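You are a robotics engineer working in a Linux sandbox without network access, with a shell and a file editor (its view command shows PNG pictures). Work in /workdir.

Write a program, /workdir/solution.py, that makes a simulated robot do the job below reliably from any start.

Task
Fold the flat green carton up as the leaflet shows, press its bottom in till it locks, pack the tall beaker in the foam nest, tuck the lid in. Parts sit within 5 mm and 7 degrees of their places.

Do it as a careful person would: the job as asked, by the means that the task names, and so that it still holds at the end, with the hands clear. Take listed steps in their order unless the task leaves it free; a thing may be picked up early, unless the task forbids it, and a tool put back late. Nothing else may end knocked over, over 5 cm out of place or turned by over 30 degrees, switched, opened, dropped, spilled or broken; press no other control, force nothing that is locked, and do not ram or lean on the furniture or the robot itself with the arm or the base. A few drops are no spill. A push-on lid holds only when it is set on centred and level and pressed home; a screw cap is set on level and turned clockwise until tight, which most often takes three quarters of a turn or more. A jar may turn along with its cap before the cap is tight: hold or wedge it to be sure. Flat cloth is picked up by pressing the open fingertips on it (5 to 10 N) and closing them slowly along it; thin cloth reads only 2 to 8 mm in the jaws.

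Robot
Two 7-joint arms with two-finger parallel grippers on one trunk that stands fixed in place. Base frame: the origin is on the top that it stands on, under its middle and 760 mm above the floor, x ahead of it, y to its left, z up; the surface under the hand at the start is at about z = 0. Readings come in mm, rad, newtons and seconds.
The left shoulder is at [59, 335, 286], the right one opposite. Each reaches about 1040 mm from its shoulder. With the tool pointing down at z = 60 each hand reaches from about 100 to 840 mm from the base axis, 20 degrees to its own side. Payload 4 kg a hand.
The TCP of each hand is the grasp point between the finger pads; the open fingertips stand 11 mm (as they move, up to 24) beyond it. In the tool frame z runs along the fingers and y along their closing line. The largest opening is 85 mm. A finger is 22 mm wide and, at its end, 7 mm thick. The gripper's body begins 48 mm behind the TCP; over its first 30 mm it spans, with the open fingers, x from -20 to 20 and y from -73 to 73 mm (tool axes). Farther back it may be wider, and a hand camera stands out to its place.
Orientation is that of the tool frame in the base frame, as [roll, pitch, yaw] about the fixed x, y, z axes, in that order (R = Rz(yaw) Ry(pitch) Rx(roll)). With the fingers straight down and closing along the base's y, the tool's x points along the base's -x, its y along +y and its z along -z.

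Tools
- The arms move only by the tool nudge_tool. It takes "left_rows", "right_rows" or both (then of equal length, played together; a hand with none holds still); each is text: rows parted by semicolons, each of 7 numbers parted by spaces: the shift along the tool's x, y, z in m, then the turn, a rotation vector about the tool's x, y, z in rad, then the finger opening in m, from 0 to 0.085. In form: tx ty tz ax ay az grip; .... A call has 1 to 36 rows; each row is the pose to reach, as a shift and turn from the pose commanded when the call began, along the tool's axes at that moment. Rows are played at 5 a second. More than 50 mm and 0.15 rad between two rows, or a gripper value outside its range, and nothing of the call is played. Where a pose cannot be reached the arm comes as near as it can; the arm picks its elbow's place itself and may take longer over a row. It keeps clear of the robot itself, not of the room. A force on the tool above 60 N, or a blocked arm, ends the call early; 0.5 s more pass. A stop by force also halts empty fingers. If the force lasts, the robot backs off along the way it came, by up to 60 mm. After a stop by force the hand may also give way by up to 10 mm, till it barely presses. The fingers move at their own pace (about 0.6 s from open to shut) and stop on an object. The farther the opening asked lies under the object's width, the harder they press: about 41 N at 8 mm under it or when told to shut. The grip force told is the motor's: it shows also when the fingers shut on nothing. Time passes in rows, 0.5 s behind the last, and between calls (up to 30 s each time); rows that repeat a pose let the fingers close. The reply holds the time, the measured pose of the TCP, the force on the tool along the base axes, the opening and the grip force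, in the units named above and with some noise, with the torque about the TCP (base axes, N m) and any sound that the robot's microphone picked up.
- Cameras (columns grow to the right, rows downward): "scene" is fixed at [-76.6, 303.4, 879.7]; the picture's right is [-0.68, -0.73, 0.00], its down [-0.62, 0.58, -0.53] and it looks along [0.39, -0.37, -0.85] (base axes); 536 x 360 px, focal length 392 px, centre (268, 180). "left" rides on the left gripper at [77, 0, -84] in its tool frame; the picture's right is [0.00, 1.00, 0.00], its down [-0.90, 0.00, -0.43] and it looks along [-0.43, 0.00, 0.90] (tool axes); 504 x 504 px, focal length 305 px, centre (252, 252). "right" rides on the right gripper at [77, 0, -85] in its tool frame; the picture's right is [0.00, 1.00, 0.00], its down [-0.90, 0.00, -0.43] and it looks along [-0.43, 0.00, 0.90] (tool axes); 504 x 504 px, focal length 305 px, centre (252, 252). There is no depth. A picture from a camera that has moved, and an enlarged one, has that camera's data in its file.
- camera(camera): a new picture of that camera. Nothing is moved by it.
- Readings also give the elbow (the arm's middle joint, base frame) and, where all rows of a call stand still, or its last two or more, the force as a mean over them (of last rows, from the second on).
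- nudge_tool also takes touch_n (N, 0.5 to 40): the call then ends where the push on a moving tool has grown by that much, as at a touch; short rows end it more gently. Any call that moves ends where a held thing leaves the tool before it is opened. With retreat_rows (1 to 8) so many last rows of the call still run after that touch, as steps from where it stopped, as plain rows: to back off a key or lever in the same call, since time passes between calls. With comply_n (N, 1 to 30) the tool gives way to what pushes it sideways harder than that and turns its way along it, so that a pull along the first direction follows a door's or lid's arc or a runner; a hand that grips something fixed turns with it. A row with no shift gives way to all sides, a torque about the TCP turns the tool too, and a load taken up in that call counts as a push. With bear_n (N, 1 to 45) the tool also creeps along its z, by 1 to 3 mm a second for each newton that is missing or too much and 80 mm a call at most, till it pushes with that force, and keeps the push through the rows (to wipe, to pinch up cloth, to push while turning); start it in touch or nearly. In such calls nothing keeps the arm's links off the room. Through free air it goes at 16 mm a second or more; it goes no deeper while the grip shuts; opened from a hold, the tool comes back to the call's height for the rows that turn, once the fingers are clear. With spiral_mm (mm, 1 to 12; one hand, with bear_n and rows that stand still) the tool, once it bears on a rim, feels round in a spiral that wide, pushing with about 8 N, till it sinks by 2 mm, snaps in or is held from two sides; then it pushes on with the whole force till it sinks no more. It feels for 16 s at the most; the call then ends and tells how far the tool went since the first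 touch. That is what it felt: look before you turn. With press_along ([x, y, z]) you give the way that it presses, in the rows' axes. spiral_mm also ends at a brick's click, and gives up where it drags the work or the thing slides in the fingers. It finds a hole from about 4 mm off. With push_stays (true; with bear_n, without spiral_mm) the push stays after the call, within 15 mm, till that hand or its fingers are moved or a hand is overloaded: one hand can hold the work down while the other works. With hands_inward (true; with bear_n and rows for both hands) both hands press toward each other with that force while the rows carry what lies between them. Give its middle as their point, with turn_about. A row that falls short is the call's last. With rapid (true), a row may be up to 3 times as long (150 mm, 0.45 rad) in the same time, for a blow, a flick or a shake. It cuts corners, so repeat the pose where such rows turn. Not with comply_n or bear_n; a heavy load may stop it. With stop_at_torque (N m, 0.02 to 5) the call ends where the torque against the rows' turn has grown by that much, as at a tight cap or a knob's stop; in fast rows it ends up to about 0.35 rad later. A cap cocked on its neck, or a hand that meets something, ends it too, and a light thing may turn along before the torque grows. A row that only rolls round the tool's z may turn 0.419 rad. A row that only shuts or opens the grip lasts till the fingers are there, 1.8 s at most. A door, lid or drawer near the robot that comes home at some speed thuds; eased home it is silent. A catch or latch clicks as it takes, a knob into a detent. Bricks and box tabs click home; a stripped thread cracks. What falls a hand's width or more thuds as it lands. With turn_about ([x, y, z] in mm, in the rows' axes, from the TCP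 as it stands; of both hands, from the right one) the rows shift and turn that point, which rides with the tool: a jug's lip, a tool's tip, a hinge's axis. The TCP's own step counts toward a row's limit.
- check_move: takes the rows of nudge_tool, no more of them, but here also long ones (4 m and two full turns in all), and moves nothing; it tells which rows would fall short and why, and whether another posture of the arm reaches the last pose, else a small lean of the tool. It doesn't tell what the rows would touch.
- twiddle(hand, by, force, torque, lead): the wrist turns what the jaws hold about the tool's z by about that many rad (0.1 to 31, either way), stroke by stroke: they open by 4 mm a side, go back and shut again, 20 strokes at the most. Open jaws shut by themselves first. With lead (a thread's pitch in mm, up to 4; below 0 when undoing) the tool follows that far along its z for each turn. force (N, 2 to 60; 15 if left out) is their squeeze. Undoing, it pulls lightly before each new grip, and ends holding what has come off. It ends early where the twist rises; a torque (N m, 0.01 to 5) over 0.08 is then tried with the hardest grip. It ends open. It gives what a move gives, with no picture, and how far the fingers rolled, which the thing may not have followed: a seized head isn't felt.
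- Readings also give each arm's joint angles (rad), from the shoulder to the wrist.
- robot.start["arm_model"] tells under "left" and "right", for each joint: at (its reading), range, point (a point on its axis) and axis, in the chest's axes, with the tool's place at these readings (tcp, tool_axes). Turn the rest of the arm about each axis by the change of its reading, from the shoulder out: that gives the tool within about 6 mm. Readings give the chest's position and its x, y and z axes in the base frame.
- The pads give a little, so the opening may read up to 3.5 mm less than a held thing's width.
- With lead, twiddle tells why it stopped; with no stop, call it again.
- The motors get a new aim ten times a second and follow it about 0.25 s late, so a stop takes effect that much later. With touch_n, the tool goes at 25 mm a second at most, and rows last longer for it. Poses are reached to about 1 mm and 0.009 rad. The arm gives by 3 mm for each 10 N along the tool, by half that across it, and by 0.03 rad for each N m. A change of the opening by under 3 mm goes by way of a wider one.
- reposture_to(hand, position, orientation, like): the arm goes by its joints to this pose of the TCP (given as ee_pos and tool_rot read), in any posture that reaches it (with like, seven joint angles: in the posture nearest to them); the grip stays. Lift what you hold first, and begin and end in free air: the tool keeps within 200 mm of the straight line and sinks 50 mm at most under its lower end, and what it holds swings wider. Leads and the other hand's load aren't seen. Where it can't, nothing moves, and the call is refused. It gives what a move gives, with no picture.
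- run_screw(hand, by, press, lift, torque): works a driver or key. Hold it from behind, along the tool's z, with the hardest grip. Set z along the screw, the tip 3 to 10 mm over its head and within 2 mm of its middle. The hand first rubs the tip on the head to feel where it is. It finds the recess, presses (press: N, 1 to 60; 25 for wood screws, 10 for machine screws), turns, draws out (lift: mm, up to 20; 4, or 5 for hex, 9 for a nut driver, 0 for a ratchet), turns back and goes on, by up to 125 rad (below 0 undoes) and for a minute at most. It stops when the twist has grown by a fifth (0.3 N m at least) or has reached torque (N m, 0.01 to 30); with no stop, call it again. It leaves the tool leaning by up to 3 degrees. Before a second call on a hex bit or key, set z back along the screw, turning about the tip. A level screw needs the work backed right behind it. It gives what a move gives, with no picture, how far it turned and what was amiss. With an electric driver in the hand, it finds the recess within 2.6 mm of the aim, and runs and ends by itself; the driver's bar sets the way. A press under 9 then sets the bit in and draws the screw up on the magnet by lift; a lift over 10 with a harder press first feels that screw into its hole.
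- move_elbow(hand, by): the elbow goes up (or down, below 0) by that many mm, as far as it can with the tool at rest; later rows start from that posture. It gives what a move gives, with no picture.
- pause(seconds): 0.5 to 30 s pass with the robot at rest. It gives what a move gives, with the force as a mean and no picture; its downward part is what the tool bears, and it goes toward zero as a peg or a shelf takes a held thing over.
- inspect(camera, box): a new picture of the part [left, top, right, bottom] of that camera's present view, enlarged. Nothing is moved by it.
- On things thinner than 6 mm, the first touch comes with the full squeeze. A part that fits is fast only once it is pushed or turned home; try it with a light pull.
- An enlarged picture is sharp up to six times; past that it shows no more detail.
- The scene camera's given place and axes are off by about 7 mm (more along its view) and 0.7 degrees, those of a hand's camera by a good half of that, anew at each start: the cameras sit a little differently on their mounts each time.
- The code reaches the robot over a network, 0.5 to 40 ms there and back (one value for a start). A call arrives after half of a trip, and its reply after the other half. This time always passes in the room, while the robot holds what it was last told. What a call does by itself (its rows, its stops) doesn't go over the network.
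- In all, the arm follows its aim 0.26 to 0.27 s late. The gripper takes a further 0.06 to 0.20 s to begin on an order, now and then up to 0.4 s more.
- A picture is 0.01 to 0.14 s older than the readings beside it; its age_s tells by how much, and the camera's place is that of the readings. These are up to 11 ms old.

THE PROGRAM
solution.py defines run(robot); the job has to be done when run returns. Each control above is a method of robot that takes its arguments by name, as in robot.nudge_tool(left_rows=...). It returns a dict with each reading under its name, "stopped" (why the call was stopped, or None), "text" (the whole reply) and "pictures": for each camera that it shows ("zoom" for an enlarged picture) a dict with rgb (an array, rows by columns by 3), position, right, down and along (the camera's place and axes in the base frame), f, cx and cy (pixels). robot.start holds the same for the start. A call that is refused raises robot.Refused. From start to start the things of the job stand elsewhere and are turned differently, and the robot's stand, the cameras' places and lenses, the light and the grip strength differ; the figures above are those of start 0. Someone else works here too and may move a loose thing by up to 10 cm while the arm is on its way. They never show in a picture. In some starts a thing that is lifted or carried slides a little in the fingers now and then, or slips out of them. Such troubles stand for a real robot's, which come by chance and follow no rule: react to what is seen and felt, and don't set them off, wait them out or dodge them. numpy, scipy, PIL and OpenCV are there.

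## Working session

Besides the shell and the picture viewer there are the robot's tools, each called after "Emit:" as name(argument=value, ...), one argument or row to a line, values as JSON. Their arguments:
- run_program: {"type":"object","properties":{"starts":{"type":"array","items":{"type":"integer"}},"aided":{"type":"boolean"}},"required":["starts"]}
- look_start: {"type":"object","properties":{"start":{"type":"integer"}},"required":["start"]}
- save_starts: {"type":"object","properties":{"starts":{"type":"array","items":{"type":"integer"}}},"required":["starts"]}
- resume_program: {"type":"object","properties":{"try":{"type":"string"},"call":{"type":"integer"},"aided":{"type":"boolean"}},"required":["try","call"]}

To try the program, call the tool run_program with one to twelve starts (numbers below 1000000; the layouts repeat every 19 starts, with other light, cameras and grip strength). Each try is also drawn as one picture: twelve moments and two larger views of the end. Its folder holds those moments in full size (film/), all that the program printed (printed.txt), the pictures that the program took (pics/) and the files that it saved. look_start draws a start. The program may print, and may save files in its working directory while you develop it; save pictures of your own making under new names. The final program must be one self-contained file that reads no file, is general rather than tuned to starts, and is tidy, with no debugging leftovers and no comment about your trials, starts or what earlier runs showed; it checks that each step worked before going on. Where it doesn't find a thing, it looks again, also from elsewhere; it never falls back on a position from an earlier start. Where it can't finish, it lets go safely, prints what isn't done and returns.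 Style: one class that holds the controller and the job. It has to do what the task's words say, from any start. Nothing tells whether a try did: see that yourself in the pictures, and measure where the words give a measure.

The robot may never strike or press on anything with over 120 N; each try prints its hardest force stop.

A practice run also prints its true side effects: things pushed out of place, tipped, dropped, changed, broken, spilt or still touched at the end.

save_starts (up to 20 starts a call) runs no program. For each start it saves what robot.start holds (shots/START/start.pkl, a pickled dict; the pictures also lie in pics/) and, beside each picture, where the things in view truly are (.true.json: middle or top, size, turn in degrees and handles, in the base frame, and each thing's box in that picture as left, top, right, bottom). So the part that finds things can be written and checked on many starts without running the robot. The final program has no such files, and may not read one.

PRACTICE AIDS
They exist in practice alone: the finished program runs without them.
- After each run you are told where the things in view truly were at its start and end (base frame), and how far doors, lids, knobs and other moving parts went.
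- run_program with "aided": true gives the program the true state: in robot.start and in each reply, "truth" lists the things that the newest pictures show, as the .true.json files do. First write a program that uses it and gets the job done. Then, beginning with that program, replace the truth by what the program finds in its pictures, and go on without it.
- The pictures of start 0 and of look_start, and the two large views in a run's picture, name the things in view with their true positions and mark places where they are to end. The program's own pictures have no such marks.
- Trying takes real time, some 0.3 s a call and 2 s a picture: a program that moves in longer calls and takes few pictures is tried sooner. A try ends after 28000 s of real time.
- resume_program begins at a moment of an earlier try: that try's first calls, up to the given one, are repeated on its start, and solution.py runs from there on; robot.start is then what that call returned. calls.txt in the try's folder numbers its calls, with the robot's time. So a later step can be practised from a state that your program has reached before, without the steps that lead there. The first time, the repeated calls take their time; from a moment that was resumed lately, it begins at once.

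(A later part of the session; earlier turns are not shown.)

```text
start 8021: the program ran to its end; ended at 453 s after 249 calls; force stops 0; side effects: none; picture: runs/080_start8021/film.png
truly, at the start (base frame, mm): green beaker carton middle [271.0, 124.0, 0.0], turned 34.0 degrees; foam nest middle [241.0, -90.0, 32.0], turned -18.0 degrees; tall beaker middle [478.0, -95.0, 50.0], turned 85.0 degrees; tuck flap middle [607.0, 213.0, 235.0], turned to 63.0 degrees (shut 90.0, open 0.0); tuck flap middle [622.0, -21.0, 270.0], turned to 78.0 degrees (shut 90.0, open 0.0); front wall middle [611.0, 213.0, 178.0], turned to 89.9 degrees (shut 0.0, open 90.0); front wall middle [616.0, 96.0, 178.0], turned to 89.9 degrees (shut 0.0, open 90.0); front wall middle [618.0, -21.0, 178.0], turned to 90.0 degrees (shut 0.0, open 90.0); first dust flap middle [665.0, -56.0, 242.0], turned to 80.0 degrees (shut 90.0, open 0.0); lid middle [660.0, 213.0, 242.0], turned to 87.2 degrees (shut 90.0, open -15.0); tuck flap middle [613.0, 218.0, 111.0], turned to 58.0 degrees (shut 90.0, open 0.0); lid middle [672.0, -22.0, 259.0], turned to 67.0 degrees (shut 90.0, open -15.0); side wall middle [660.0, 158.0, 179.0], turned to 89.9 degrees (shut 0.0, open 90.0); tuck flap middle [612.0, 103.0, 111.0], turned to 58.0 degrees (shut 90.0, open 0.0); side wall middle [667.0, -76.0, 179.0], turned to 90.0 degrees (shut 0.0, open 90.0); other side wall middle [666.0, 151.0, 179.0], turned to 89.9 degrees (shut 0.0, open 90.0)
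truly, at the end (base frame, mm): green beaker carton middle [382.0, 155.0, 60.0], turned 175.0 degrees; green beaker carton lid middle [386.0, 204.0, 120.0], turned to 90.1 degrees (shut 90.0, open 0.0); green beaker carton first dust flap middle [351.0, 210.0, 119.0], turned to 90.0 degrees (shut 90.0, open 0.0); green beaker carton tuck flap middle [390.0, 253.0, 110.0], turned to 89.4 degrees (shut 90.0, open 0.0); green beaker carton front wall middle [389.0, 254.0, 58.0], turned to 89.3 degrees (shut 90.0, open 4.0); front wall middle [611.0, 213.0, 178.0], turned to 89.9 degrees (shut 0.0, open 90.0); green beaker carton side wall middle [331.0, 209.0, 59.0], turned to 89.3 degrees (shut 90.0, open 4.0); tuck flap middle [620.0, 96.0, 267.0], turned to 87.0 degrees (shut 90.0, open 0.0); lid middle [660.0, 213.0, 242.0], turned to 87.2 degrees (shut 90.0, open -15.0); front wall middle [616.0, 96.0, 178.0], turned to 89.9 degrees (shut 0.0, open 90.0); tuck flap middle [613.0, 218.0, 111.0], turned to 58.0 degrees (shut 90.0, open 0.0); green beaker carton notched bottom flap middle [387.0, 224.0, 3.0], turned to 89.8 degrees (shut 90.0, open 0.0); lid middle [669.0, 96.0, 258.0], turned to 68.5 degrees (shut 90.0, open -15.0); notched bottom flap middle [641.0, 214.0, 122.0], turned to 89.9 degrees (shut 90.0, open 0.0); other side wall middle [666.0, 151.0, 179.0], turned to 89.9 degrees (shut 0.0, open 90.0); first dust flap middle [662.0, 61.0, 242.0], turned to 80.0 degrees (shut 90.0, open 0.0)
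truly, parts that move: tuck flap turns from 90 (shut) to 0 (open) degrees: 63 at the start, 63 to 63 on the way, 63 at the end; tuck flap turns from 90 (shut) to 0 (open) degrees: 78 at the start, 78 to 78 on the way, 78 at the end; front wall turns from 0 (shut) to 90 (open) degrees: 89.9 at the start, 89.9 to 89.9 on the way, 89.9 at the end; front wall turns from 0 (shut) to 90 (open) degrees: 89.9 at the start, 89.9 to 89.9 on the way, 89.9 at the end; front wall turns from 0 (shut) to 90 (open) degrees: 90 at the start, 90 to 90 on the way, 90 at the end; first dust flap turns from 90 (shut) to 0 (open) degrees: 80 at the start, 80 to 80 on the way, 80 at the end; lid turns from 90 (shut) to -15 (open) degrees: 87.2 at the start, 87.2 to 87.2 on the way, 87.2 at the end; tuck flap turns from 90 (shut) to 0 (open) degrees: 58 at the start, 58 to 58 on the way, 58 at the end

start 8022: the program ran to its end; ended at 453 s after 249 calls; force stops 0; side effects: none; picture: runs/080_start8022/film.png
truly, at the start (base frame, mm): green beaker carton middle [346.0, 154.0, 0.0], turned -166.0 degrees; foam nest middle [189.0, -110.0, 32.0], turned 139.0 degrees; tall beaker middle [320.0, -261.0, 29.0], turned 2.0 degrees; tuck flap middle [557.0, 163.0, 235.0], turned to 63.0 degrees (shut 90.0, open 0.0); second dust flap middle [608.0, 197.0, 239.0], turned to 88.5 degrees (shut 90.0, open 0.0); front wall middle [561.0, 163.0, 178.0], turned to 89.9 degrees (shut 0.0, open 90.0); tuck flap middle [570.0, 285.0, 133.0], turned to 86.0 degrees (shut 90.0, open 0.0); other side wall middle [611.0, 217.0, 180.0], turned to 89.9 degrees (shut 0.0, open 90.0); lid middle [610.0, 163.0, 242.0], turned to 87.2 degrees (shut 90.0, open -15.0); tuck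 flap middle [572.0, -71.0, 270.0], turned to 78.0 degrees (shut 90.0, open 0.0); first dust flap middle [614.0, -106.0, 242.0], turned to 80.0 degrees (shut 90.0, open 0.0); lid middle [620.0, 283.0, 131.0], turned to 76.5 degrees (shut 90.0, open -15.0); tuck flap middle [563.0, 167.0, 111.0], turned to 58.0 degrees (shut 90.0, open 0.0); side wall middle [617.0, -126.0, 179.0], turned to 90.0 degrees (shut 0.0, open 90.0); first dust flap middle [615.0, 249.0, 121.0], turned to 84.5 degrees (shut 90.0, open 0.0); notched bottom flap middle [591.0, 163.0, 122.0], turned to 89.9 degrees (shut 90.0, open 0.0)
truly, at the end (base frame, mm): tuck flap middle [557.0, 163.0, 235.0], turned to 63.0 degrees (shut 90.0, open 0.0); green beaker carton lid middle [389.0, 201.0, 120.0], turned to 90.1 degrees (shut 90.0, open 0.0); green beaker carton first dust flap middle [354.0, 208.0, 119.0], turned to 90.0 degrees (shut 90.0, open 0.0); green beaker carton tuck flap middle [393.0, 250.0, 110.0], turned to 89.4 degrees (shut 90.0, open 0.0); front wall middle [561.0, 163.0, 178.0], turned to 89.9 degrees (shut 0.0, open 90.0); lid middle [610.0, 163.0, 242.0], turned to 87.2 degrees (shut 90.0, open -15.0); other side wall middle [611.0, 217.0, 180.0], turned to 89.9 degrees (shut 0.0, open 90.0); tuck flap middle [570.0, 285.0, 133.0], turned to 86.0 degrees (shut 90.0, open 0.0); green beaker carton front wall middle [392.0, 251.0, 58.0], turned to 89.3 degrees (shut 90.0, open 4.0); tuck flap middle [570.0, 46.0, 267.0], turned to 87.0 degrees (shut 90.0, open 0.0); green beaker carton side wall middle [334.0, 206.0, 59.0], turned to 89.3 degrees (shut 90.0, open 4.0); tuck flap middle [563.0, 167.0, 111.0], turned to 58.0 degrees (shut 90.0, open 0.0); second dust flap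 middle [613.0, 81.0, 242.0], turned to 80.0 degrees (shut 90.0, open 0.0); notched bottom flap middle [591.0, 163.0, 122.0], turned to 89.9 degrees (shut 90.0, open 0.0); tuck flap middle [568.0, 401.0, 141.0], turned to 87.0 degrees (shut 90.0, open 0.0); front wall middle [566.0, 46.0, 178.0], turned to 89.9 degrees (shut 0.0, open 90.0)
truly, parts that move: tuck flap turns from 90 (shut) to 0 (open) degrees: 63 at the start, 63 to 63 on the way, 63 at the end; second dust flap turns from 90 (shut) to 0 (open) degrees: 88.5 at the start, 80 to 88.5 on the way, 80 at the end; front wall turns from 0 (shut) to 90 (open) degrees: 89.9 at the start, 89.9 to 90 on the way, 89.9 at the end; tuck flap turns from 90 (shut) to 0 (open) degrees: 86 at the start, 86 to 86 on the way, 86 at the end; other side wall turns from 0 (shut) to 90 (open) degrees: 89.9 at the start, 89.9 to 90 on the way, 89.9 at the end; lid turns from 90 (shut) to -15 (open) degrees: 87.2 at the start, 87.2 to 87.2 on the way, 87.2 at the end; tuck flap turns from 90 (shut) to 0 (open) degrees: 78 at the start, 78 to 78 on the way, 78 at the end; first dust flap turns from 90 (shut) to 0 (open) degrees: 80 at the start, 80 to 80 on the way, 80 at the end

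start 8023: the program ran to its end; ended at 663 s after 416 calls; force stops 0; side effects: none; picture: runs/080_start8023/film.png
truly, at the start (base frame, mm): green beaker carton middle [228.0, 299.0, 0.0], turned -160.0 degrees; foam nest middle [166.0, -10.0, 31.0], turned 175.0 degrees; tall beaker middle [323.0, 46.0, 54.0], turned -111.0 degrees; tuck flap middle [569.0, 551.0, 141.0], turned to 87.0 degrees (shut 90.0, open 0.0); tuck flap middle [572.0, 79.0, 270.0], turned to 78.0 degrees (shut 90.0, open 0.0); second dust flap middle [614.0, 584.0, 121.0], turned to 82.0 degrees (shut 90.0, open 0.0); lid middle [618.0, 549.0, 135.0], turned to 72.0 degrees (shut 90.0, open -15.0); lid middle [459.0, 576.0, 32.0], turned to 6.8 degrees (shut 90.0, open -15.0); lid middle [456.0, 586.0, 30.0], turned to 6.2 degrees (shut 90.0, open -15.0); first dust flap middle [611.0, 515.0, 121.0], turned to 82.0 degrees (shut 90.0, open 0.0); lid middle [446.0, 568.0, 27.0], turned to 5.6 degrees (shut 90.0, open -15.0); front wall middle [566.0, 551.0, 58.0], turned to 90.0 degrees (shut 0.0, open 90.0); lid middle [431.0, 553.0, 25.0], turned to 5.1 degrees (shut 90.0, open -15.0); first dust flap middle [428.0, 681.0, 34.0], turned to 12.5 degrees (shut 90.0, open 0.0); tuck flap middle [570.0, 435.0, 133.0], turned to 86.0 degrees (shut 90.0, open 0.0); gift carton blank middle [350.0, 575.0, 38.0], turned -90.0 degrees
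truly, at the end (base frame, mm): green beaker carton middle [396.0, 197.0, 60.0], turned -162.0 degrees; foam nest middle [382.0, 243.0, 28.0], turned -161.0 degrees; tall beaker middle [314.0, 171.0, 28.0], turned 39.0 degrees; tuck flap middle [557.0, 313.0, 235.0], turned to 63.0 degrees (shut 90.0, open 0.0); lid middle [610.0, 313.0, 242.0], turned to 87.2 degrees (shut 90.0, open -15.0); front wall middle [561.0, 313.0, 178.0], turned to 89.9 degrees (shut 0.0, open 90.0); tuck flap middle [570.0, 196.0, 267.0], turned to 87.0 degrees (shut 90.0, open 0.0); second dust flap middle [613.0, 231.0, 242.0], turned to 80.0 degrees (shut 90.0, open 0.0); green beaker carton tuck flap middle [397.0, 196.0, 228.0], turned to -0.0 degrees (shut 90.0, open 0.0); white foam pad middle [725.0, 271.0, 336.0], turned -90.0 degrees; lid middle [619.0, 196.0, 258.0], turned to 68.5 degrees (shut 90.0, open -15.0); green beaker carton second dust flap middle [436.0, 266.0, 138.0], turned to -16.2 degrees (shut 90.0, open 0.0); white foam pad middle [727.0, 271.0, 296.0], turned -90.0 degrees; other side wall middle [616.0, 251.0, 179.0], turned to 89.9 degrees (shut 0.0, open 90.0); tuck flap middle [563.0, 317.0, 111.0], turned to 58.0 degrees (shut 90.0, open 0.0); notched bottom flap middle [591.0, 313.0, 122.0], turned to 89.9 degrees (shut 90.0, open 0.0)
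truly, parts that move: tuck flap turns from 90 (shut) to 0 (open) degrees: 87 at the start, 87 to 87 on the way, 87 at the end; tuck flap turns from 90 (shut) to 0 (open) degrees: 78 at the start, 78 to 78 on the way, 78 at the end; second dust flap turns from 90 (shut) to 0 (open) degrees: 82 at the start, 80 to 82 on the way, 80 at the end; lid turns from 90 (shut) to -15 (open) degrees: 72 at the start, 72 to 72 on the way, 72 at the end; lid turns from 90 (shut) to -15 (open) degrees: 6.8 at the start, 6.8 to 6.8 on the way, 6.8 at the end; lid turns from 90 (shut) to -15 (open) degrees: 6.2 at the start, 6.2 to 6.2 on the way, 6.2 at the end; first dust flap turns from 90 (shut) to 0 (open) degrees: 82 at the start, 82 to 82 on the way, 82 at the end; lid turns from 90 (shut) to -15 (open) degrees: 5.6 at the start, 5.6 to 5.6 on the way, 5.6 at the end
insert beaker: the left hand was stopped: stopped in row 7 (left hand): the held thing left the tool; the commanded pose is now the measured one
stand beaker: the left hand was stopped: stopped in row 1 (left hand): the held thing left the tool; the commanded pose is now the measured one
survey: the beaker is not seen in the box
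pick tipped beaker: the right hand was stopped: a row fell short
survey: the right hand was stopped: a row fell short
survey: the beaker is not seen in the box
pick tipped beaker: a finger met something beside the beaker
survey: the beaker is not seen in the box
pick tipped beaker: it found no way there; nothing moved
Not done: put the beaker in; tuck the lid in.

start 8024: the program ran to its end; ended at 401 s after 224 calls; force stops 0; side effects: none; picture: runs/080_start8024/film.png
truly, at the start (base frame, mm): green beaker carton middle [350.0, 368.0, 0.0], turned -94.0 degrees; foam nest middle [226.0, 38.0, 32.0], turned -139.0 degrees; tall beaker middle [389.0, 11.0, 54.0], turned 137.0 degrees; tuck flap middle [619.0, 551.0, 141.0], turned to 87.0 degrees (shut 90.0, open 0.0); tuck flap middle [622.0, 79.0, 270.0], turned to 78.0 degrees (shut 90.0, open 0.0); lid middle [668.0, 549.0, 135.0], turned to 72.0 degrees (shut 90.0, open -15.0); second dust flap middle [664.0, 584.0, 121.0], turned to 82.0 degrees (shut 90.0, open 0.0); lid middle [509.0, 576.0, 32.0], turned to 6.8 degrees (shut 90.0, open -15.0); gift carton blank middle [400.0, 575.0, 38.0], turned -90.0 degrees; lid middle [506.0, 586.0, 30.0], turned to 6.2 degrees (shut 90.0, open -15.0); lid middle [496.0, 568.0, 27.0], turned to 5.6 degrees (shut 90.0, open -15.0); first dust flap middle [661.0, 515.0, 121.0], turned to 82.0 degrees (shut 90.0, open 0.0); tuck flap middle [620.0, 435.0, 133.0], turned to 86.0 degrees (shut 90.0, open 0.0); lid middle [481.0, 553.0, 25.0], turned to 5.1 degrees (shut 90.0, open -15.0); gift carton blank middle [387.0, 573.0, 33.0], turned -93.0 degrees; first dust flap middle [478.0, 681.0, 34.0], turned to 12.5 degrees (shut 90.0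, open 0.0)
truly, at the end (base frame, mm): green beaker carton middle [379.0, 152.0, 60.0], turned 176.0 degrees; green beaker carton lid middle [383.0, 201.0, 120.0], turned to 90.1 degrees (shut 90.0, open 0.0); green beaker carton first dust flap middle [348.0, 208.0, 119.0], turned to 90.0 degrees (shut 90.0, open 0.0); green beaker carton tuck flap middle [386.0, 250.0, 110.0], turned to 89.4 degrees (shut 90.0, open 0.0); tuck flap middle [620.0, 196.0, 267.0], turned to 87.0 degrees (shut 90.0, open 0.0); tuck flap middle [607.0, 313.0, 235.0], turned to 63.0 degrees (shut 90.0, open 0.0); green beaker carton front wall middle [385.0, 251.0, 58.0], turned to 89.3 degrees (shut 90.0, open 4.0); green beaker carton side wall middle [328.0, 206.0, 59.0], turned to 89.3 degrees (shut 90.0, open 4.0); green beaker carton other side wall middle [436.0, 198.0, 59.0], turned to 89.3 degrees (shut 90.0, open 4.0); front wall middle [616.0, 196.0, 178.0], turned to 89.9 degrees (shut 0.0, open 90.0); front wall middle [611.0, 313.0, 178.0], turned to 89.9 degrees (shut 0.0, open 90.0); tuck flap middle [622.0, 79.0, 270.0], turned to 78.0 degrees (shut 90.0, open 0.0); lid middle [660.0, 313.0, 242.0], turned to 87.2 degrees (shut 90.0, open -15.0); lid middle [669.0, 196.0, 258.0], turned to 68.5 degrees (shut 90.0, open -15.0); first dust flap middle [663.0, 161.0, 242.0], turned to 80.0 degrees (shut 90.0, open 0.0); side wall middle [660.0, 258.0, 179.0], turned to 89.9 degrees (shut 0.0, open 90.0)
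truly, parts that move: tuck flap turns from 90 (shut) to 0 (open) degrees: 87 at the start, 87 to 87 on the way, 87 at the end; tuck flap turns from 90 (shut) to 0 (open) degrees: 78 at the start, 78 to 78 on the way, 78 at the end; lid turns from 90 (shut) to -15 (open) degrees: 72 at the start, 72 to 72 on the way, 72 at the end; second dust flap turns from 90 (shut) to 0 (open) degrees: 82 at the start, 80 to 82 on the way, 80 at the end; lid turns from 90 (shut) to -15 (open) degrees: 6.8 at the start, 6.8 to 6.8 on the way, 6.8 at the end; lid turns from 90 (shut) to -15 (open) degrees: 6.2 at the start, 6.2 to 6.2 on the way, 6.2 at the end; lid turns from 90 (shut) to -15 (open) degrees: 5.6 at the start, 5.6 to 5.6 on the way, 5.6 at the end; first dust flap turns from 90 (shut) to 0 (open) degrees: 82 at the start, 82 to 82 on the way, 82 at the end

start 8025: the program ran to its end; ended at 426 s after 235 calls; force stops 0; side effects: none; picture: runs/080_start8025/film.png
truly, at the start (base frame, mm): green beaker carton middle [310.0, 337.0, 0.0], turned -103.0 degrees; foam nest middle [211.0, 68.0, 32.0], turned -96.0 degrees; tall beaker middle [371.0, 66.0, 54.0], turned 52.0 degrees; tuck flap middle [619.0, 551.0, 141.0], turned to 87.0 degrees (shut 90.0, open 0.0); gift carton blank middle [400.0, 575.0, 38.0], turned -90.0 degrees; lid middle [509.0, 576.0, 32.0], turned to 6.8 degrees (shut 90.0, open -15.0); lid middle [506.0, 586.0, 30.0], turned to 6.2 degrees (shut 90.0, open -15.0); lid middle [496.0, 568.0, 27.0], turned to 5.6 degrees (shut 90.0, open -15.0); gift carton blank middle [387.0, 573.0, 33.0], turned -93.0 degrees; lid middle [481.0, 553.0, 25.0], turned to 5.1 degrees (shut 90.0, open -15.0); first dust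 flap middle [478.0, 681.0, 34.0], turned to 12.5 degrees (shut 90.0, open 0.0); side wall middle [399.0, 677.0, 39.0], turned to -0.0 degrees (shut 0.0, open 90.0); front wall middle [398.0, 672.0, 36.0], turned to -0.0 degrees (shut 0.0, open 90.0); gift carton blank middle [373.0, 568.0, 30.0], turned -98.0 degrees; side wall middle [394.0, 685.0, 36.0], turned to -0.0 degrees (shut 0.0, open 90.0); first dust flap middle [473.0, 690.0, 28.0], turned to 20.2 degrees (shut 90.0, open 0.0)
truly, at the end (base frame, mm): green beaker carton middle [380.0, 194.0, 60.0], turned 175.0 degrees; green beaker carton lid middle [384.0, 243.0, 120.0], turned to 90.1 degrees (shut 90.0, open 0.0); green beaker carton first dust flap middle [349.0, 249.0, 119.0], turned to 90.0 degrees (shut 90.0, open 0.0); green beaker carton tuck flap middle [388.0, 292.0, 110.0], turned to 89.4 degrees (shut 90.0, open 0.0); tuck flap middle [607.0, 313.0, 235.0], turned to 63.0 degrees (shut 90.0, open 0.0); tuck flap middle [620.0, 196.0, 267.0], turned to 87.0 degrees (shut 90.0, open 0.0); green beaker carton front wall middle [387.0, 293.0, 58.0], turned to 89.3 degrees (shut 90.0, open 4.0); front wall middle [611.0, 313.0, 178.0], turned to 89.9 degrees (shut 0.0, open 90.0); green beaker carton side wall middle [329.0, 248.0, 59.0], turned to 89.3 degrees (shut 90.0, open 4.0); green beaker carton other side wall middle [438.0, 239.0, 59.0], turned to 89.3 degrees (shut 90.0, open 4.0); front wall middle [616.0, 196.0, 178.0], turned to 89.9 degrees (shut 0.0, open 90.0); lid middle [660.0, 313.0, 242.0], turned to 87.2 degrees (shut 90.0, open -15.0); lid middle [669.0, 196.0, 258.0], turned to 68.5 degrees (shut 90.0, open -15.0); side wall middle [660.0, 258.0, 179.0], turned to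 89.9 degrees (shut 0.0, open 90.0); first dust flap middle [663.0, 161.0, 242.0], turned to 80.0 degrees (shut 90.0, open 0.0); tuck flap middle [613.0, 317.0, 111.0], turned to 58.0 degrees (shut 90.0, open 0.0)
truly, parts that move: tuck flap turns from 90 (shut) to 0 (open) degrees: 87 at the start, 58 to 87 on the way, 87 at the end; lid turns from 90 (shut) to -15 (open) degrees: 6.8 at the start, 6.8 to 6.8 on the way, 6.8 at the end; lid turns from 90 (shut) to -15 (open) degrees: 6.2 at the start, 6.2 to 6.2 on the way, 6.2 at the end; lid turns from 90 (shut) to -15 (open) degrees: 5.6 at the start, 5.6 to 5.6 on the way, 5.6 at the end; lid turns from 90 (shut) to -15 (open) degrees: 5.1 at the start, 5.1 to 5.1 on the way, 5.1 at the end; first dust flap turns from 90 (shut) to 0 (open) degrees: 12.5 at the start, 12.5 to 12.5 on the way, 12.5 at the end; side wall turns from 0 (shut) to 90 (open) degrees: -0 at the start, -0 to -0 on the way, -0 at the end; front wall turns from 0 (shut) to 90 (open) degrees: -0 at the start, -0 to 90 on the way, 89.9 at the end

start 8026: the program ran to its end; ended at 431 s after 236 calls; force stops 0; side effects: none; picture: runs/080_start8026/film.png
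truly, at the start (base frame, mm): green beaker carton middle [366.0, 385.0, 0.0], turned 26.0 degrees; foam nest middle [258.0, 169.0, 32.0], turned 20.0 degrees; tall beaker middle [439.0, 134.0, 54.0], turned -166.0 degrees; tuck flap middle [607.0, 413.0, 235.0], turned to 63.0 degrees (shut 90.0, open 0.0); front wall middle [611.0, 413.0, 178.0], turned to 89.9 degrees (shut 0.0, open 90.0); lid middle [661.0, 413.0, 242.0], turned to 87.2 degrees (shut 90.0, open -15.0); beaker board middle [360.0, 111.0, 4.0], turned -98.0 degrees; tuck flap middle [620.0, 296.0, 267.0], turned to 87.0 degrees (shut 90.0, open 0.0); tuck flap middle [613.0, 417.0, 111.0], turned to 58.0 degrees (shut 90.0, open 0.0); tuck flap middle [620.0, 535.0, 133.0], turned to 86.0 degrees (shut 90.0, open 0.0); other side wall middle [662.0, 467.0, 180.0], turned to 89.9 degrees (shut 0.0, open 90.0); count key middle [239.0, -8.0, 37.0], slid to -0.0 (shut 0.0, open 5.0); front wall middle [616.0, 296.0, 178.0], turned to 89.9 degrees (shut 0.0, open 90.0); notched bottom flap middle [641.0, 413.0, 122.0], turned to 89.9 degrees (shut 90.0, open 0.0); green beaker carton front wall middle [454.0, 426.0, 9.0], turned to 4.0 degrees (shut 90.0, open 4.0); tally counter middle [255.0, -25.0, 23.0], turned -90.0 degrees
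truly, at the end (base frame, mm): green beaker carton middle [400.0, 195.0, 60.0], turned 176.0 degrees; green beaker carton lid middle [404.0, 244.0, 120.0], turned to 90.1 degrees (shut 90.0, open 0.0); green beaker carton first dust flap middle [369.0, 250.0, 119.0], turned to 90.0 degrees (shut 90.0, open 0.0); green beaker carton tuck flap middle [407.0, 293.0, 110.0], turned to 89.4 degrees (shut 90.0, open 0.0); tuck flap middle [620.0, 296.0, 267.0], turned to 87.0 degrees (shut 90.0, open 0.0); tuck flap middle [622.0, 179.0, 270.0], turned to 78.0 degrees (shut 90.0, open 0.0); tuck flap middle [607.0, 413.0, 235.0], turned to 63.0 degrees (shut 90.0, open 0.0); front wall middle [616.0, 296.0, 178.0], turned to 89.9 degrees (shut 0.0, open 90.0); green beaker carton front wall middle [406.0, 294.0, 58.0], turned to 89.3 degrees (shut 90.0, open 4.0); first dust flap middle [663.0, 261.0, 242.0], turned to 80.0 degrees (shut 90.0, open 0.0); lid middle [669.0, 296.0, 258.0], turned to 68.5 degrees (shut 90.0, open -15.0); green beaker carton side wall middle [349.0, 248.0, 59.0], turned to 89.3 degrees (shut 90.0, open 4.0); front wall middle [618.0, 179.0, 178.0], turned to 90.0 degrees (shut 0.0, open 90.0); front wall middle [611.0, 413.0, 178.0], turned to 89.9 degrees (shut 0.0, open 90.0); lid middle [672.0, 178.0, 259.0], turned to 67.0 degrees (shut 90.0, open -15.0); lid middle [661.0, 413.0, 242.0], turned to 87.2 degrees (shut 90.0, open -15.0)
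truly, parts that move: tuck flap turns from 90 (shut) to 0 (open) degrees: 63 at the start, 63 to 63 on the way, 63 at the end; front wall turns from 0 (shut) to 90 (open) degrees: 89.9 at the start, 89.9 to 89.9 on the way, 89.9 at the end; lid turns from 90 (shut) to -15 (open) degrees: 87.2 at the start, 2.4 to 87.2 on the way, 68.5 at the end; tuck flap turns from 90 (shut) to 0 (open) degrees: 87 at the start, 87 to 87 on the way, 87 at the end; tuck flap turns from 90 (shut) to 0 (open) degrees: 58 at the start, 58 to 58 on the way, 58 at the end; tuck flap turns from 90 (shut) to 0 (open) degrees: 86 at the start, 86 to 86 on the way, 86 at the end; other side wall turns from 0 (shut) to 90 (open) degrees: 89.9 at the start, 89.9 to 90 on the way, 89.9 at the end; count key slides from 0 (shut) to 5 (open) mm: -0 at the start, -0 to -0 on the way, -0 at the end

start 8027: the program ran to its end; ended at 419 s after 230 calls; force stops 0; side effects: none; picture: runs/080_start8027/film.png
truly, at the start (base frame, mm): green beaker carton middle [264.0, 116.0, 0.0], turned -21.0 degrees; foam nest middle [228.0, -182.0, 32.0], turned 119.0 degrees; tall beaker middle [340.0, -157.0, 54.0], turned 87.0 degrees; tuck flap middle [622.0, -121.0, 270.0], turned to 78.0 degrees (shut 90.0, open 0.0); first dust flap middle [664.0, -156.0, 242.0], turned to 80.0 degrees (shut 90.0, open 0.0); front wall middle [618.0, -121.0, 178.0], turned to 90.0 degrees (shut 0.0, open 90.0); tuck flap middle [607.0, 113.0, 235.0], turned to 63.0 degrees (shut 90.0, open 0.0); lid middle [672.0, -122.0, 259.0], turned to 67.0 degrees (shut 90.0, open -15.0); side wall middle [667.0, -176.0, 179.0], turned to 90.0 degrees (shut 0.0, open 90.0); front wall middle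 [611.0, 113.0, 178.0], turned to 89.9 degrees (shut 0.0, open 90.0); tuck flap middle [612.0, -115.0, 111.0], turned to 58.0 degrees (shut 90.0, open 0.0); tuck flap middle [620.0, 235.0, 133.0], turned to 86.0 degrees (shut 90.0, open 0.0); lid middle [660.0, 113.0, 242.0], turned to 87.2 degrees (shut 90.0, open -15.0); notched bottom flap middle [648.0, -121.0, 123.0], turned to 89.8 degrees (shut 90.0, open 0.0); tuck flap middle [620.0, -4.0, 267.0], turned to 87.0 degrees (shut 90.0, open 0.0); tuck flap middle [613.0, 117.0, 111.0], turned to 58.0 degrees (shut 90.0, open 0.0)
truly, at the end (base frame, mm): green beaker carton lid middle [386.0, 167.0, 120.0], turned to 90.1 degrees (shut 90.0, open 0.0); green beaker carton first dust flap middle [351.0, 173.0, 119.0], turned to 90.0 degrees (shut 90.0, open 0.0); green beaker carton tuck flap middle [390.0, 216.0, 110.0], turned to 89.4 degrees (shut 90.0, open 0.0); tuck flap middle [607.0, 113.0, 235.0], turned to 63.0 degrees (shut 90.0, open 0.0); green beaker carton front wall middle [389.0, 217.0, 58.0], turned to 89.3 degrees (shut 90.0, open 4.0); green beaker carton side wall middle [331.0, 172.0, 59.0], turned to 89.3 degrees (shut 90.0, open 4.0); front wall middle [611.0, 113.0, 178.0], turned to 89.9 degrees (shut 0.0, open 90.0); lid middle [660.0, 113.0, 242.0], turned to 87.2 degrees (shut 90.0, open -15.0); other side wall middle [661.0, 167.0, 180.0], turned to 89.9 degrees (shut 0.0, open 90.0); tuck flap middle [620.0, -4.0, 267.0], turned to 87.0 degrees (shut 90.0, open 0.0); green beaker carton notched bottom flap middle [387.0, 188.0, 3.0], turned to 89.8 degrees (shut 90.0, open 0.0); tuck flap middle [613.0, 117.0, 111.0], turned to 58.0 degrees (shut 90.0, open 0.0); second hooked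 bottom flap middle [323.0, 353.0, 38.0], turned to 3.6 degrees (shut 90.0, open 0.0); gift carton blank middle [400.0, 375.0, 38.0], turned -90.0 degrees; gift carton blank middle [387.0, 373.0, 33.0], turned -93.0 degrees; gift carton blank middle [373.0, 368.0, 30.0], turned -98.0 degrees
truly, parts that move: tuck flap turns from 90 (shut) to 0 (open) degrees: 78 at the start, 78 to 78 on the way, 78 at the end; first dust flap turns from 90 (shut) to 0 (open) degrees: 80 at the start, 80 to 88.5 on the way, 82 at the end; front wall turns from 0 (shut) to 90 (open) degrees: 90 at the start, 90 to 90 on the way, 90 at the end; tuck flap turns from 90 (shut) to 0 (open) degrees: 63 at the start, 63 to 63 on the way, 63 at the end; lid turns from 90 (shut) to -15 (open) degrees: 67 at the start, 67 to 67 on the way, 67 at the end; side wall turns from 0 (shut) to 90 (open) degrees: 90 at the start, 89.9 to 90 on the way, 89.9 at the end; front wall turns from 0 (shut) to 90 (open) degrees: 89.9 at the start, 89.9 to 89.9 on the way, 89.9 at the end; tuck flap turns from 90 (shut) to 0 (open) degrees: 58 at the start, 58 to 58 on the way, 58 at the end

start 8028: the program ran to its end; ended at 408 s after 232 calls; force stops 0; side effects: none; picture: runs/080_start8028/film.png
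truly, at the start (base frame, mm): green beaker carton middle [201.0, 145.0, 0.0], turned -161.0 degrees; foam nest middle [212.0, -129.0, 32.0], turned -85.0 degrees; tall beaker middle [326.0, -71.0, 54.0], turned -165.0 degrees; tuck flap middle [572.0, -71.0, 270.0], turned to 78.0 degrees (shut 90.0, open 0.0); tuck flap middle [557.0, 163.0, 235.0], turned to 63.0 degrees (shut 90.0, open 0.0); first dust flap middle [614.0, -106.0, 242.0], turned to 80.0 degrees (shut 90.0, open 0.0); front wall middle [561.0, 163.0, 178.0], turned to 89.9 degrees (shut 0.0, open 90.0); lid middle [610.0, 163.0, 242.0], turned to 87.2 degrees (shut 90.0, open -15.0); tuck flap middle [570.0, 46.0, 267.0], turned to 87.0 degrees (shut 90.0, open 0.0); lid middle [622.0, -72.0, 259.0], turned to 67.0 degrees (shut 90.0, open -15.0); front wall middle [568.0, -71.0, 178.0], turned to 90.0 degrees (shut 0.0, open 90.0); second dust flap middle [616.0, -37.0, 242.0], turned to 80.0 degrees (shut 90.0, open 0.0); second dust flap middle [613.0, 81.0, 242.0], turned to 80.0 degrees (shut 90.0, open 0.0); side wall middle [617.0, -126.0, 179.0], turned to 90.0 degrees (shut 0.0, open 90.0); other side wall middle [611.0, 217.0, 180.0], turned to 89.9 degrees (shut 0.0, open 90.0); front wall middle [566.0, 46.0, 178.0], turned to 89.9 degrees (shut 0.0, open 90.0)
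truly, at the end (base frame, mm): green beaker carton middle [384.0, 157.0, 60.0], turned 176.0 degrees; tuck flap middle [557.0, 163.0, 235.0], turned to 63.0 degrees (shut 90.0, open 0.0); green beaker carton lid middle [388.0, 207.0, 120.0], turned to 90.1 degrees (shut 90.0, open 0.0); green beaker carton first dust flap middle [353.0, 213.0, 119.0], turned to 90.0 degrees (shut 90.0, open 0.0); green beaker carton tuck flap middle [391.0, 255.0, 110.0], turned to 89.4 degrees (shut 90.0, open 0.0); front wall middle [561.0, 163.0, 178.0], turned to 89.9 degrees (shut 0.0, open 90.0); lid middle [610.0, 163.0, 242.0], turned to 87.2 degrees (shut 90.0, open -15.0); tuck flap middle [570.0, 285.0, 133.0], turned to 86.0 degrees (shut 90.0, open 0.0); other side wall middle [611.0, 217.0, 180.0], turned to 89.9 degrees (shut 0.0, open 90.0); green beaker carton front wall middle [390.0, 256.0, 58.0], turned to 89.3 degrees (shut 90.0, open 4.0); green beaker carton side wall middle [333.0, 211.0, 59.0], turned to 89.3 degrees (shut 90.0, open 4.0); tuck flap middle [570.0, 46.0, 267.0], turned to 87.0 degrees (shut 90.0, open 0.0); tuck flap middle [563.0, 167.0, 111.0], turned to 58.0 degrees (shut 90.0, open 0.0); second dust flap middle [613.0, 81.0, 242.0], turned to 80.0 degrees (shut 90.0, open 0.0); notched bottom flap middle [591.0, 163.0, 122.0], turned to 89.9 degrees (shut 90.0, open 0.0); tuck flap middle [568.0, 401.0, 141.0], turned to 87.0 degrees (shut 90.0, open 0.0)
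truly, parts that move: tuck flap turns from 90 (shut) to 0 (open) degrees: 78 at the start, 78 to 78 on the way, 78 at the end; tuck flap turns from 90 (shut) to 0 (open) degrees: 63 at the start, 63 to 63 on the way, 63 at the end; first dust flap turns from 90 (shut) to 0 (open) degrees: 80 at the start, 80 to 82 on the way, 80 at the end; front wall turns from 0 (shut) to 90 (open) degrees: 89.9 at the start, 89.9 to 89.9 on the way, 89.9 at the end; lid turns from 90 (shut) to -15 (open) degrees: 87.2 at the start, 87.2 to 87.2 on the way, 87.2 at the end; tuck flap turns from 90 (shut) to 0 (open) degrees: 87 at the start, 87 to 87 on the way, 87 at the end; lid turns from 90 (shut) to -15 (open) degrees: 67 at the start, 67 to 67 on the way, 67 at the end; front wall turns from 0 (shut) to 90 (open) degrees: 90 at the start, 90 to 90 on the way, 90 at the end

start 8029: the program ran to its end; ended at 407 s after 227 calls; force stops 0; side effects: none; picture: runs/080_start8029/film.png
truly, at the start (base frame, mm): green beaker carton middle [293.0, 244.0, 0.0], turned 117.0 degrees; foam nest middle [184.0, -6.0, 32.0], turned 133.0 degrees; tall beaker middle [336.0, 36.0, 54.0], turned 90.0 degrees; tuck flap middle [572.0, 29.0, 270.0], turned to 78.0 degrees (shut 90.0, open 0.0); tuck flap middle [568.0, 501.0, 141.0], turned to 87.0 degrees (shut 90.0, open 0.0); front wall middle [568.0, 29.0, 178.0], turned to 90.0 degrees (shut 0.0, open 90.0); first dust flap middle [615.0, -6.0, 242.0], turned to 80.0 degrees (shut 90.0, open 0.0); tuck flap middle [570.0, 385.0, 133.0], turned to 86.0 degrees (shut 90.0, open 0.0); lid middle [622.0, 28.0, 259.0], turned to 67.0 degrees (shut 90.0, open -15.0); tuck flap middle [570.0, 146.0, 267.0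], turned to 87.0 degrees (shut 90.0, open 0.0); second dust flap middle [616.0, 63.0, 242.0], turned to 80.0 degrees (shut 90.0, open 0.0); gift carton blank middle [350.0, 525.0, 38.0], turned -90.0 degrees; gift carton blank middle [337.0, 523.0, 33.0], turned -93.0 degrees; lid middle [618.0, 499.0, 135.0], turned to 72.0 degrees (shut 90.0, open -15.0); lid middle [431.0, 503.0, 25.0], turned to 5.1 degrees (shut 90.0, open -15.0); lid middle [459.0, 526.0, 32.0], turned to 6.8 degrees (shut 90.0, open -15.0)
truly, at the end (base frame, mm): green beaker carton middle [382.0, 152.0, 60.0], turned 174.0 degrees; tuck flap middle [557.0, 263.0, 235.0], turned to 63.0 degrees (shut 90.0, open 0.0); green beaker carton lid middle [388.0, 201.0, 120.0], turned to 90.1 degrees (shut 90.0, open 0.0); green beaker carton first dust flap middle [353.0, 209.0, 119.0], turned to 90.0 degrees (shut 90.0, open 0.0); tuck flap middle [570.0, 146.0, 267.0], turned to 87.0 degrees (shut 90.0, open 0.0); green beaker carton tuck flap middle [393.0, 250.0, 110.0], turned to 89.4 degrees (shut 90.0, open 0.0); front wall middle [561.0, 263.0, 178.0], turned to 89.9 degrees (shut 0.0, open 90.0); lid middle [610.0, 263.0, 242.0], turned to 87.2 degrees (shut 90.0, open -15.0); front wall middle [566.0, 146.0, 178.0], turned to 89.9 degrees (shut 0.0, open 90.0); green beaker carton front wall middle [392.0, 251.0, 58.0], turned to 89.3 degrees (shut 90.0, open 4.0); first dust flap middle [613.0, 111.0, 242.0], turned to 80.0 degrees (shut 90.0, open 0.0); other side wall middle [616.0, 201.0, 179.0], turned to 89.9 degrees (shut 0.0, open 90.0); other side wall middle [612.0, 317.0, 180.0], turned to 89.9 degrees (shut 0.0, open 90.0); tuck flap middle [563.0, 267.0, 111.0], turned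 to 58.0 degrees (shut 90.0, open 0.0); tuck flap middle [572.0, 29.0, 270.0], turned to 78.0 degrees (shut 90.0, open 0.0); notched bottom flap middle [591.0, 263.0, 122.0], turned to 89.9 degrees (shut 90.0, open 0.0)
truly, parts that move: tuck flap turns from 90 (shut) to 0 (open) degrees: 78 at the start, 78 to 78 on the way, 78 at the end; tuck flap turns from 90 (shut) to 0 (open) degrees: 87 at the start, 87 to 87 on the way, 87 at the end; front wall turns from 0 (shut) to 90 (open) degrees: 90 at the start, 89.9 to 90 on the way, 89.9 at the end; first dust flap turns from 90 (shut) to 0 (open) degrees: 80 at the start, 80 to 80 on the way, 80 at the end; tuck flap turns from 90 (shut) to 0 (open) degrees: 86 at the start, 86 to 86 on the way, 86 at the end; lid turns from 90 (shut) to -15 (open) degrees: 67 at the start, 67 to 67 on the way, 67 at the end; tuck flap turns from 90 (shut) to 0 (open) degrees: 87 at the start, 87 to 87 on the way, 87 at the end; second dust flap turns from 90 (shut) to 0 (open) degrees: 80 at the start, 80 to 88.5 on the way, 80 at the end
```

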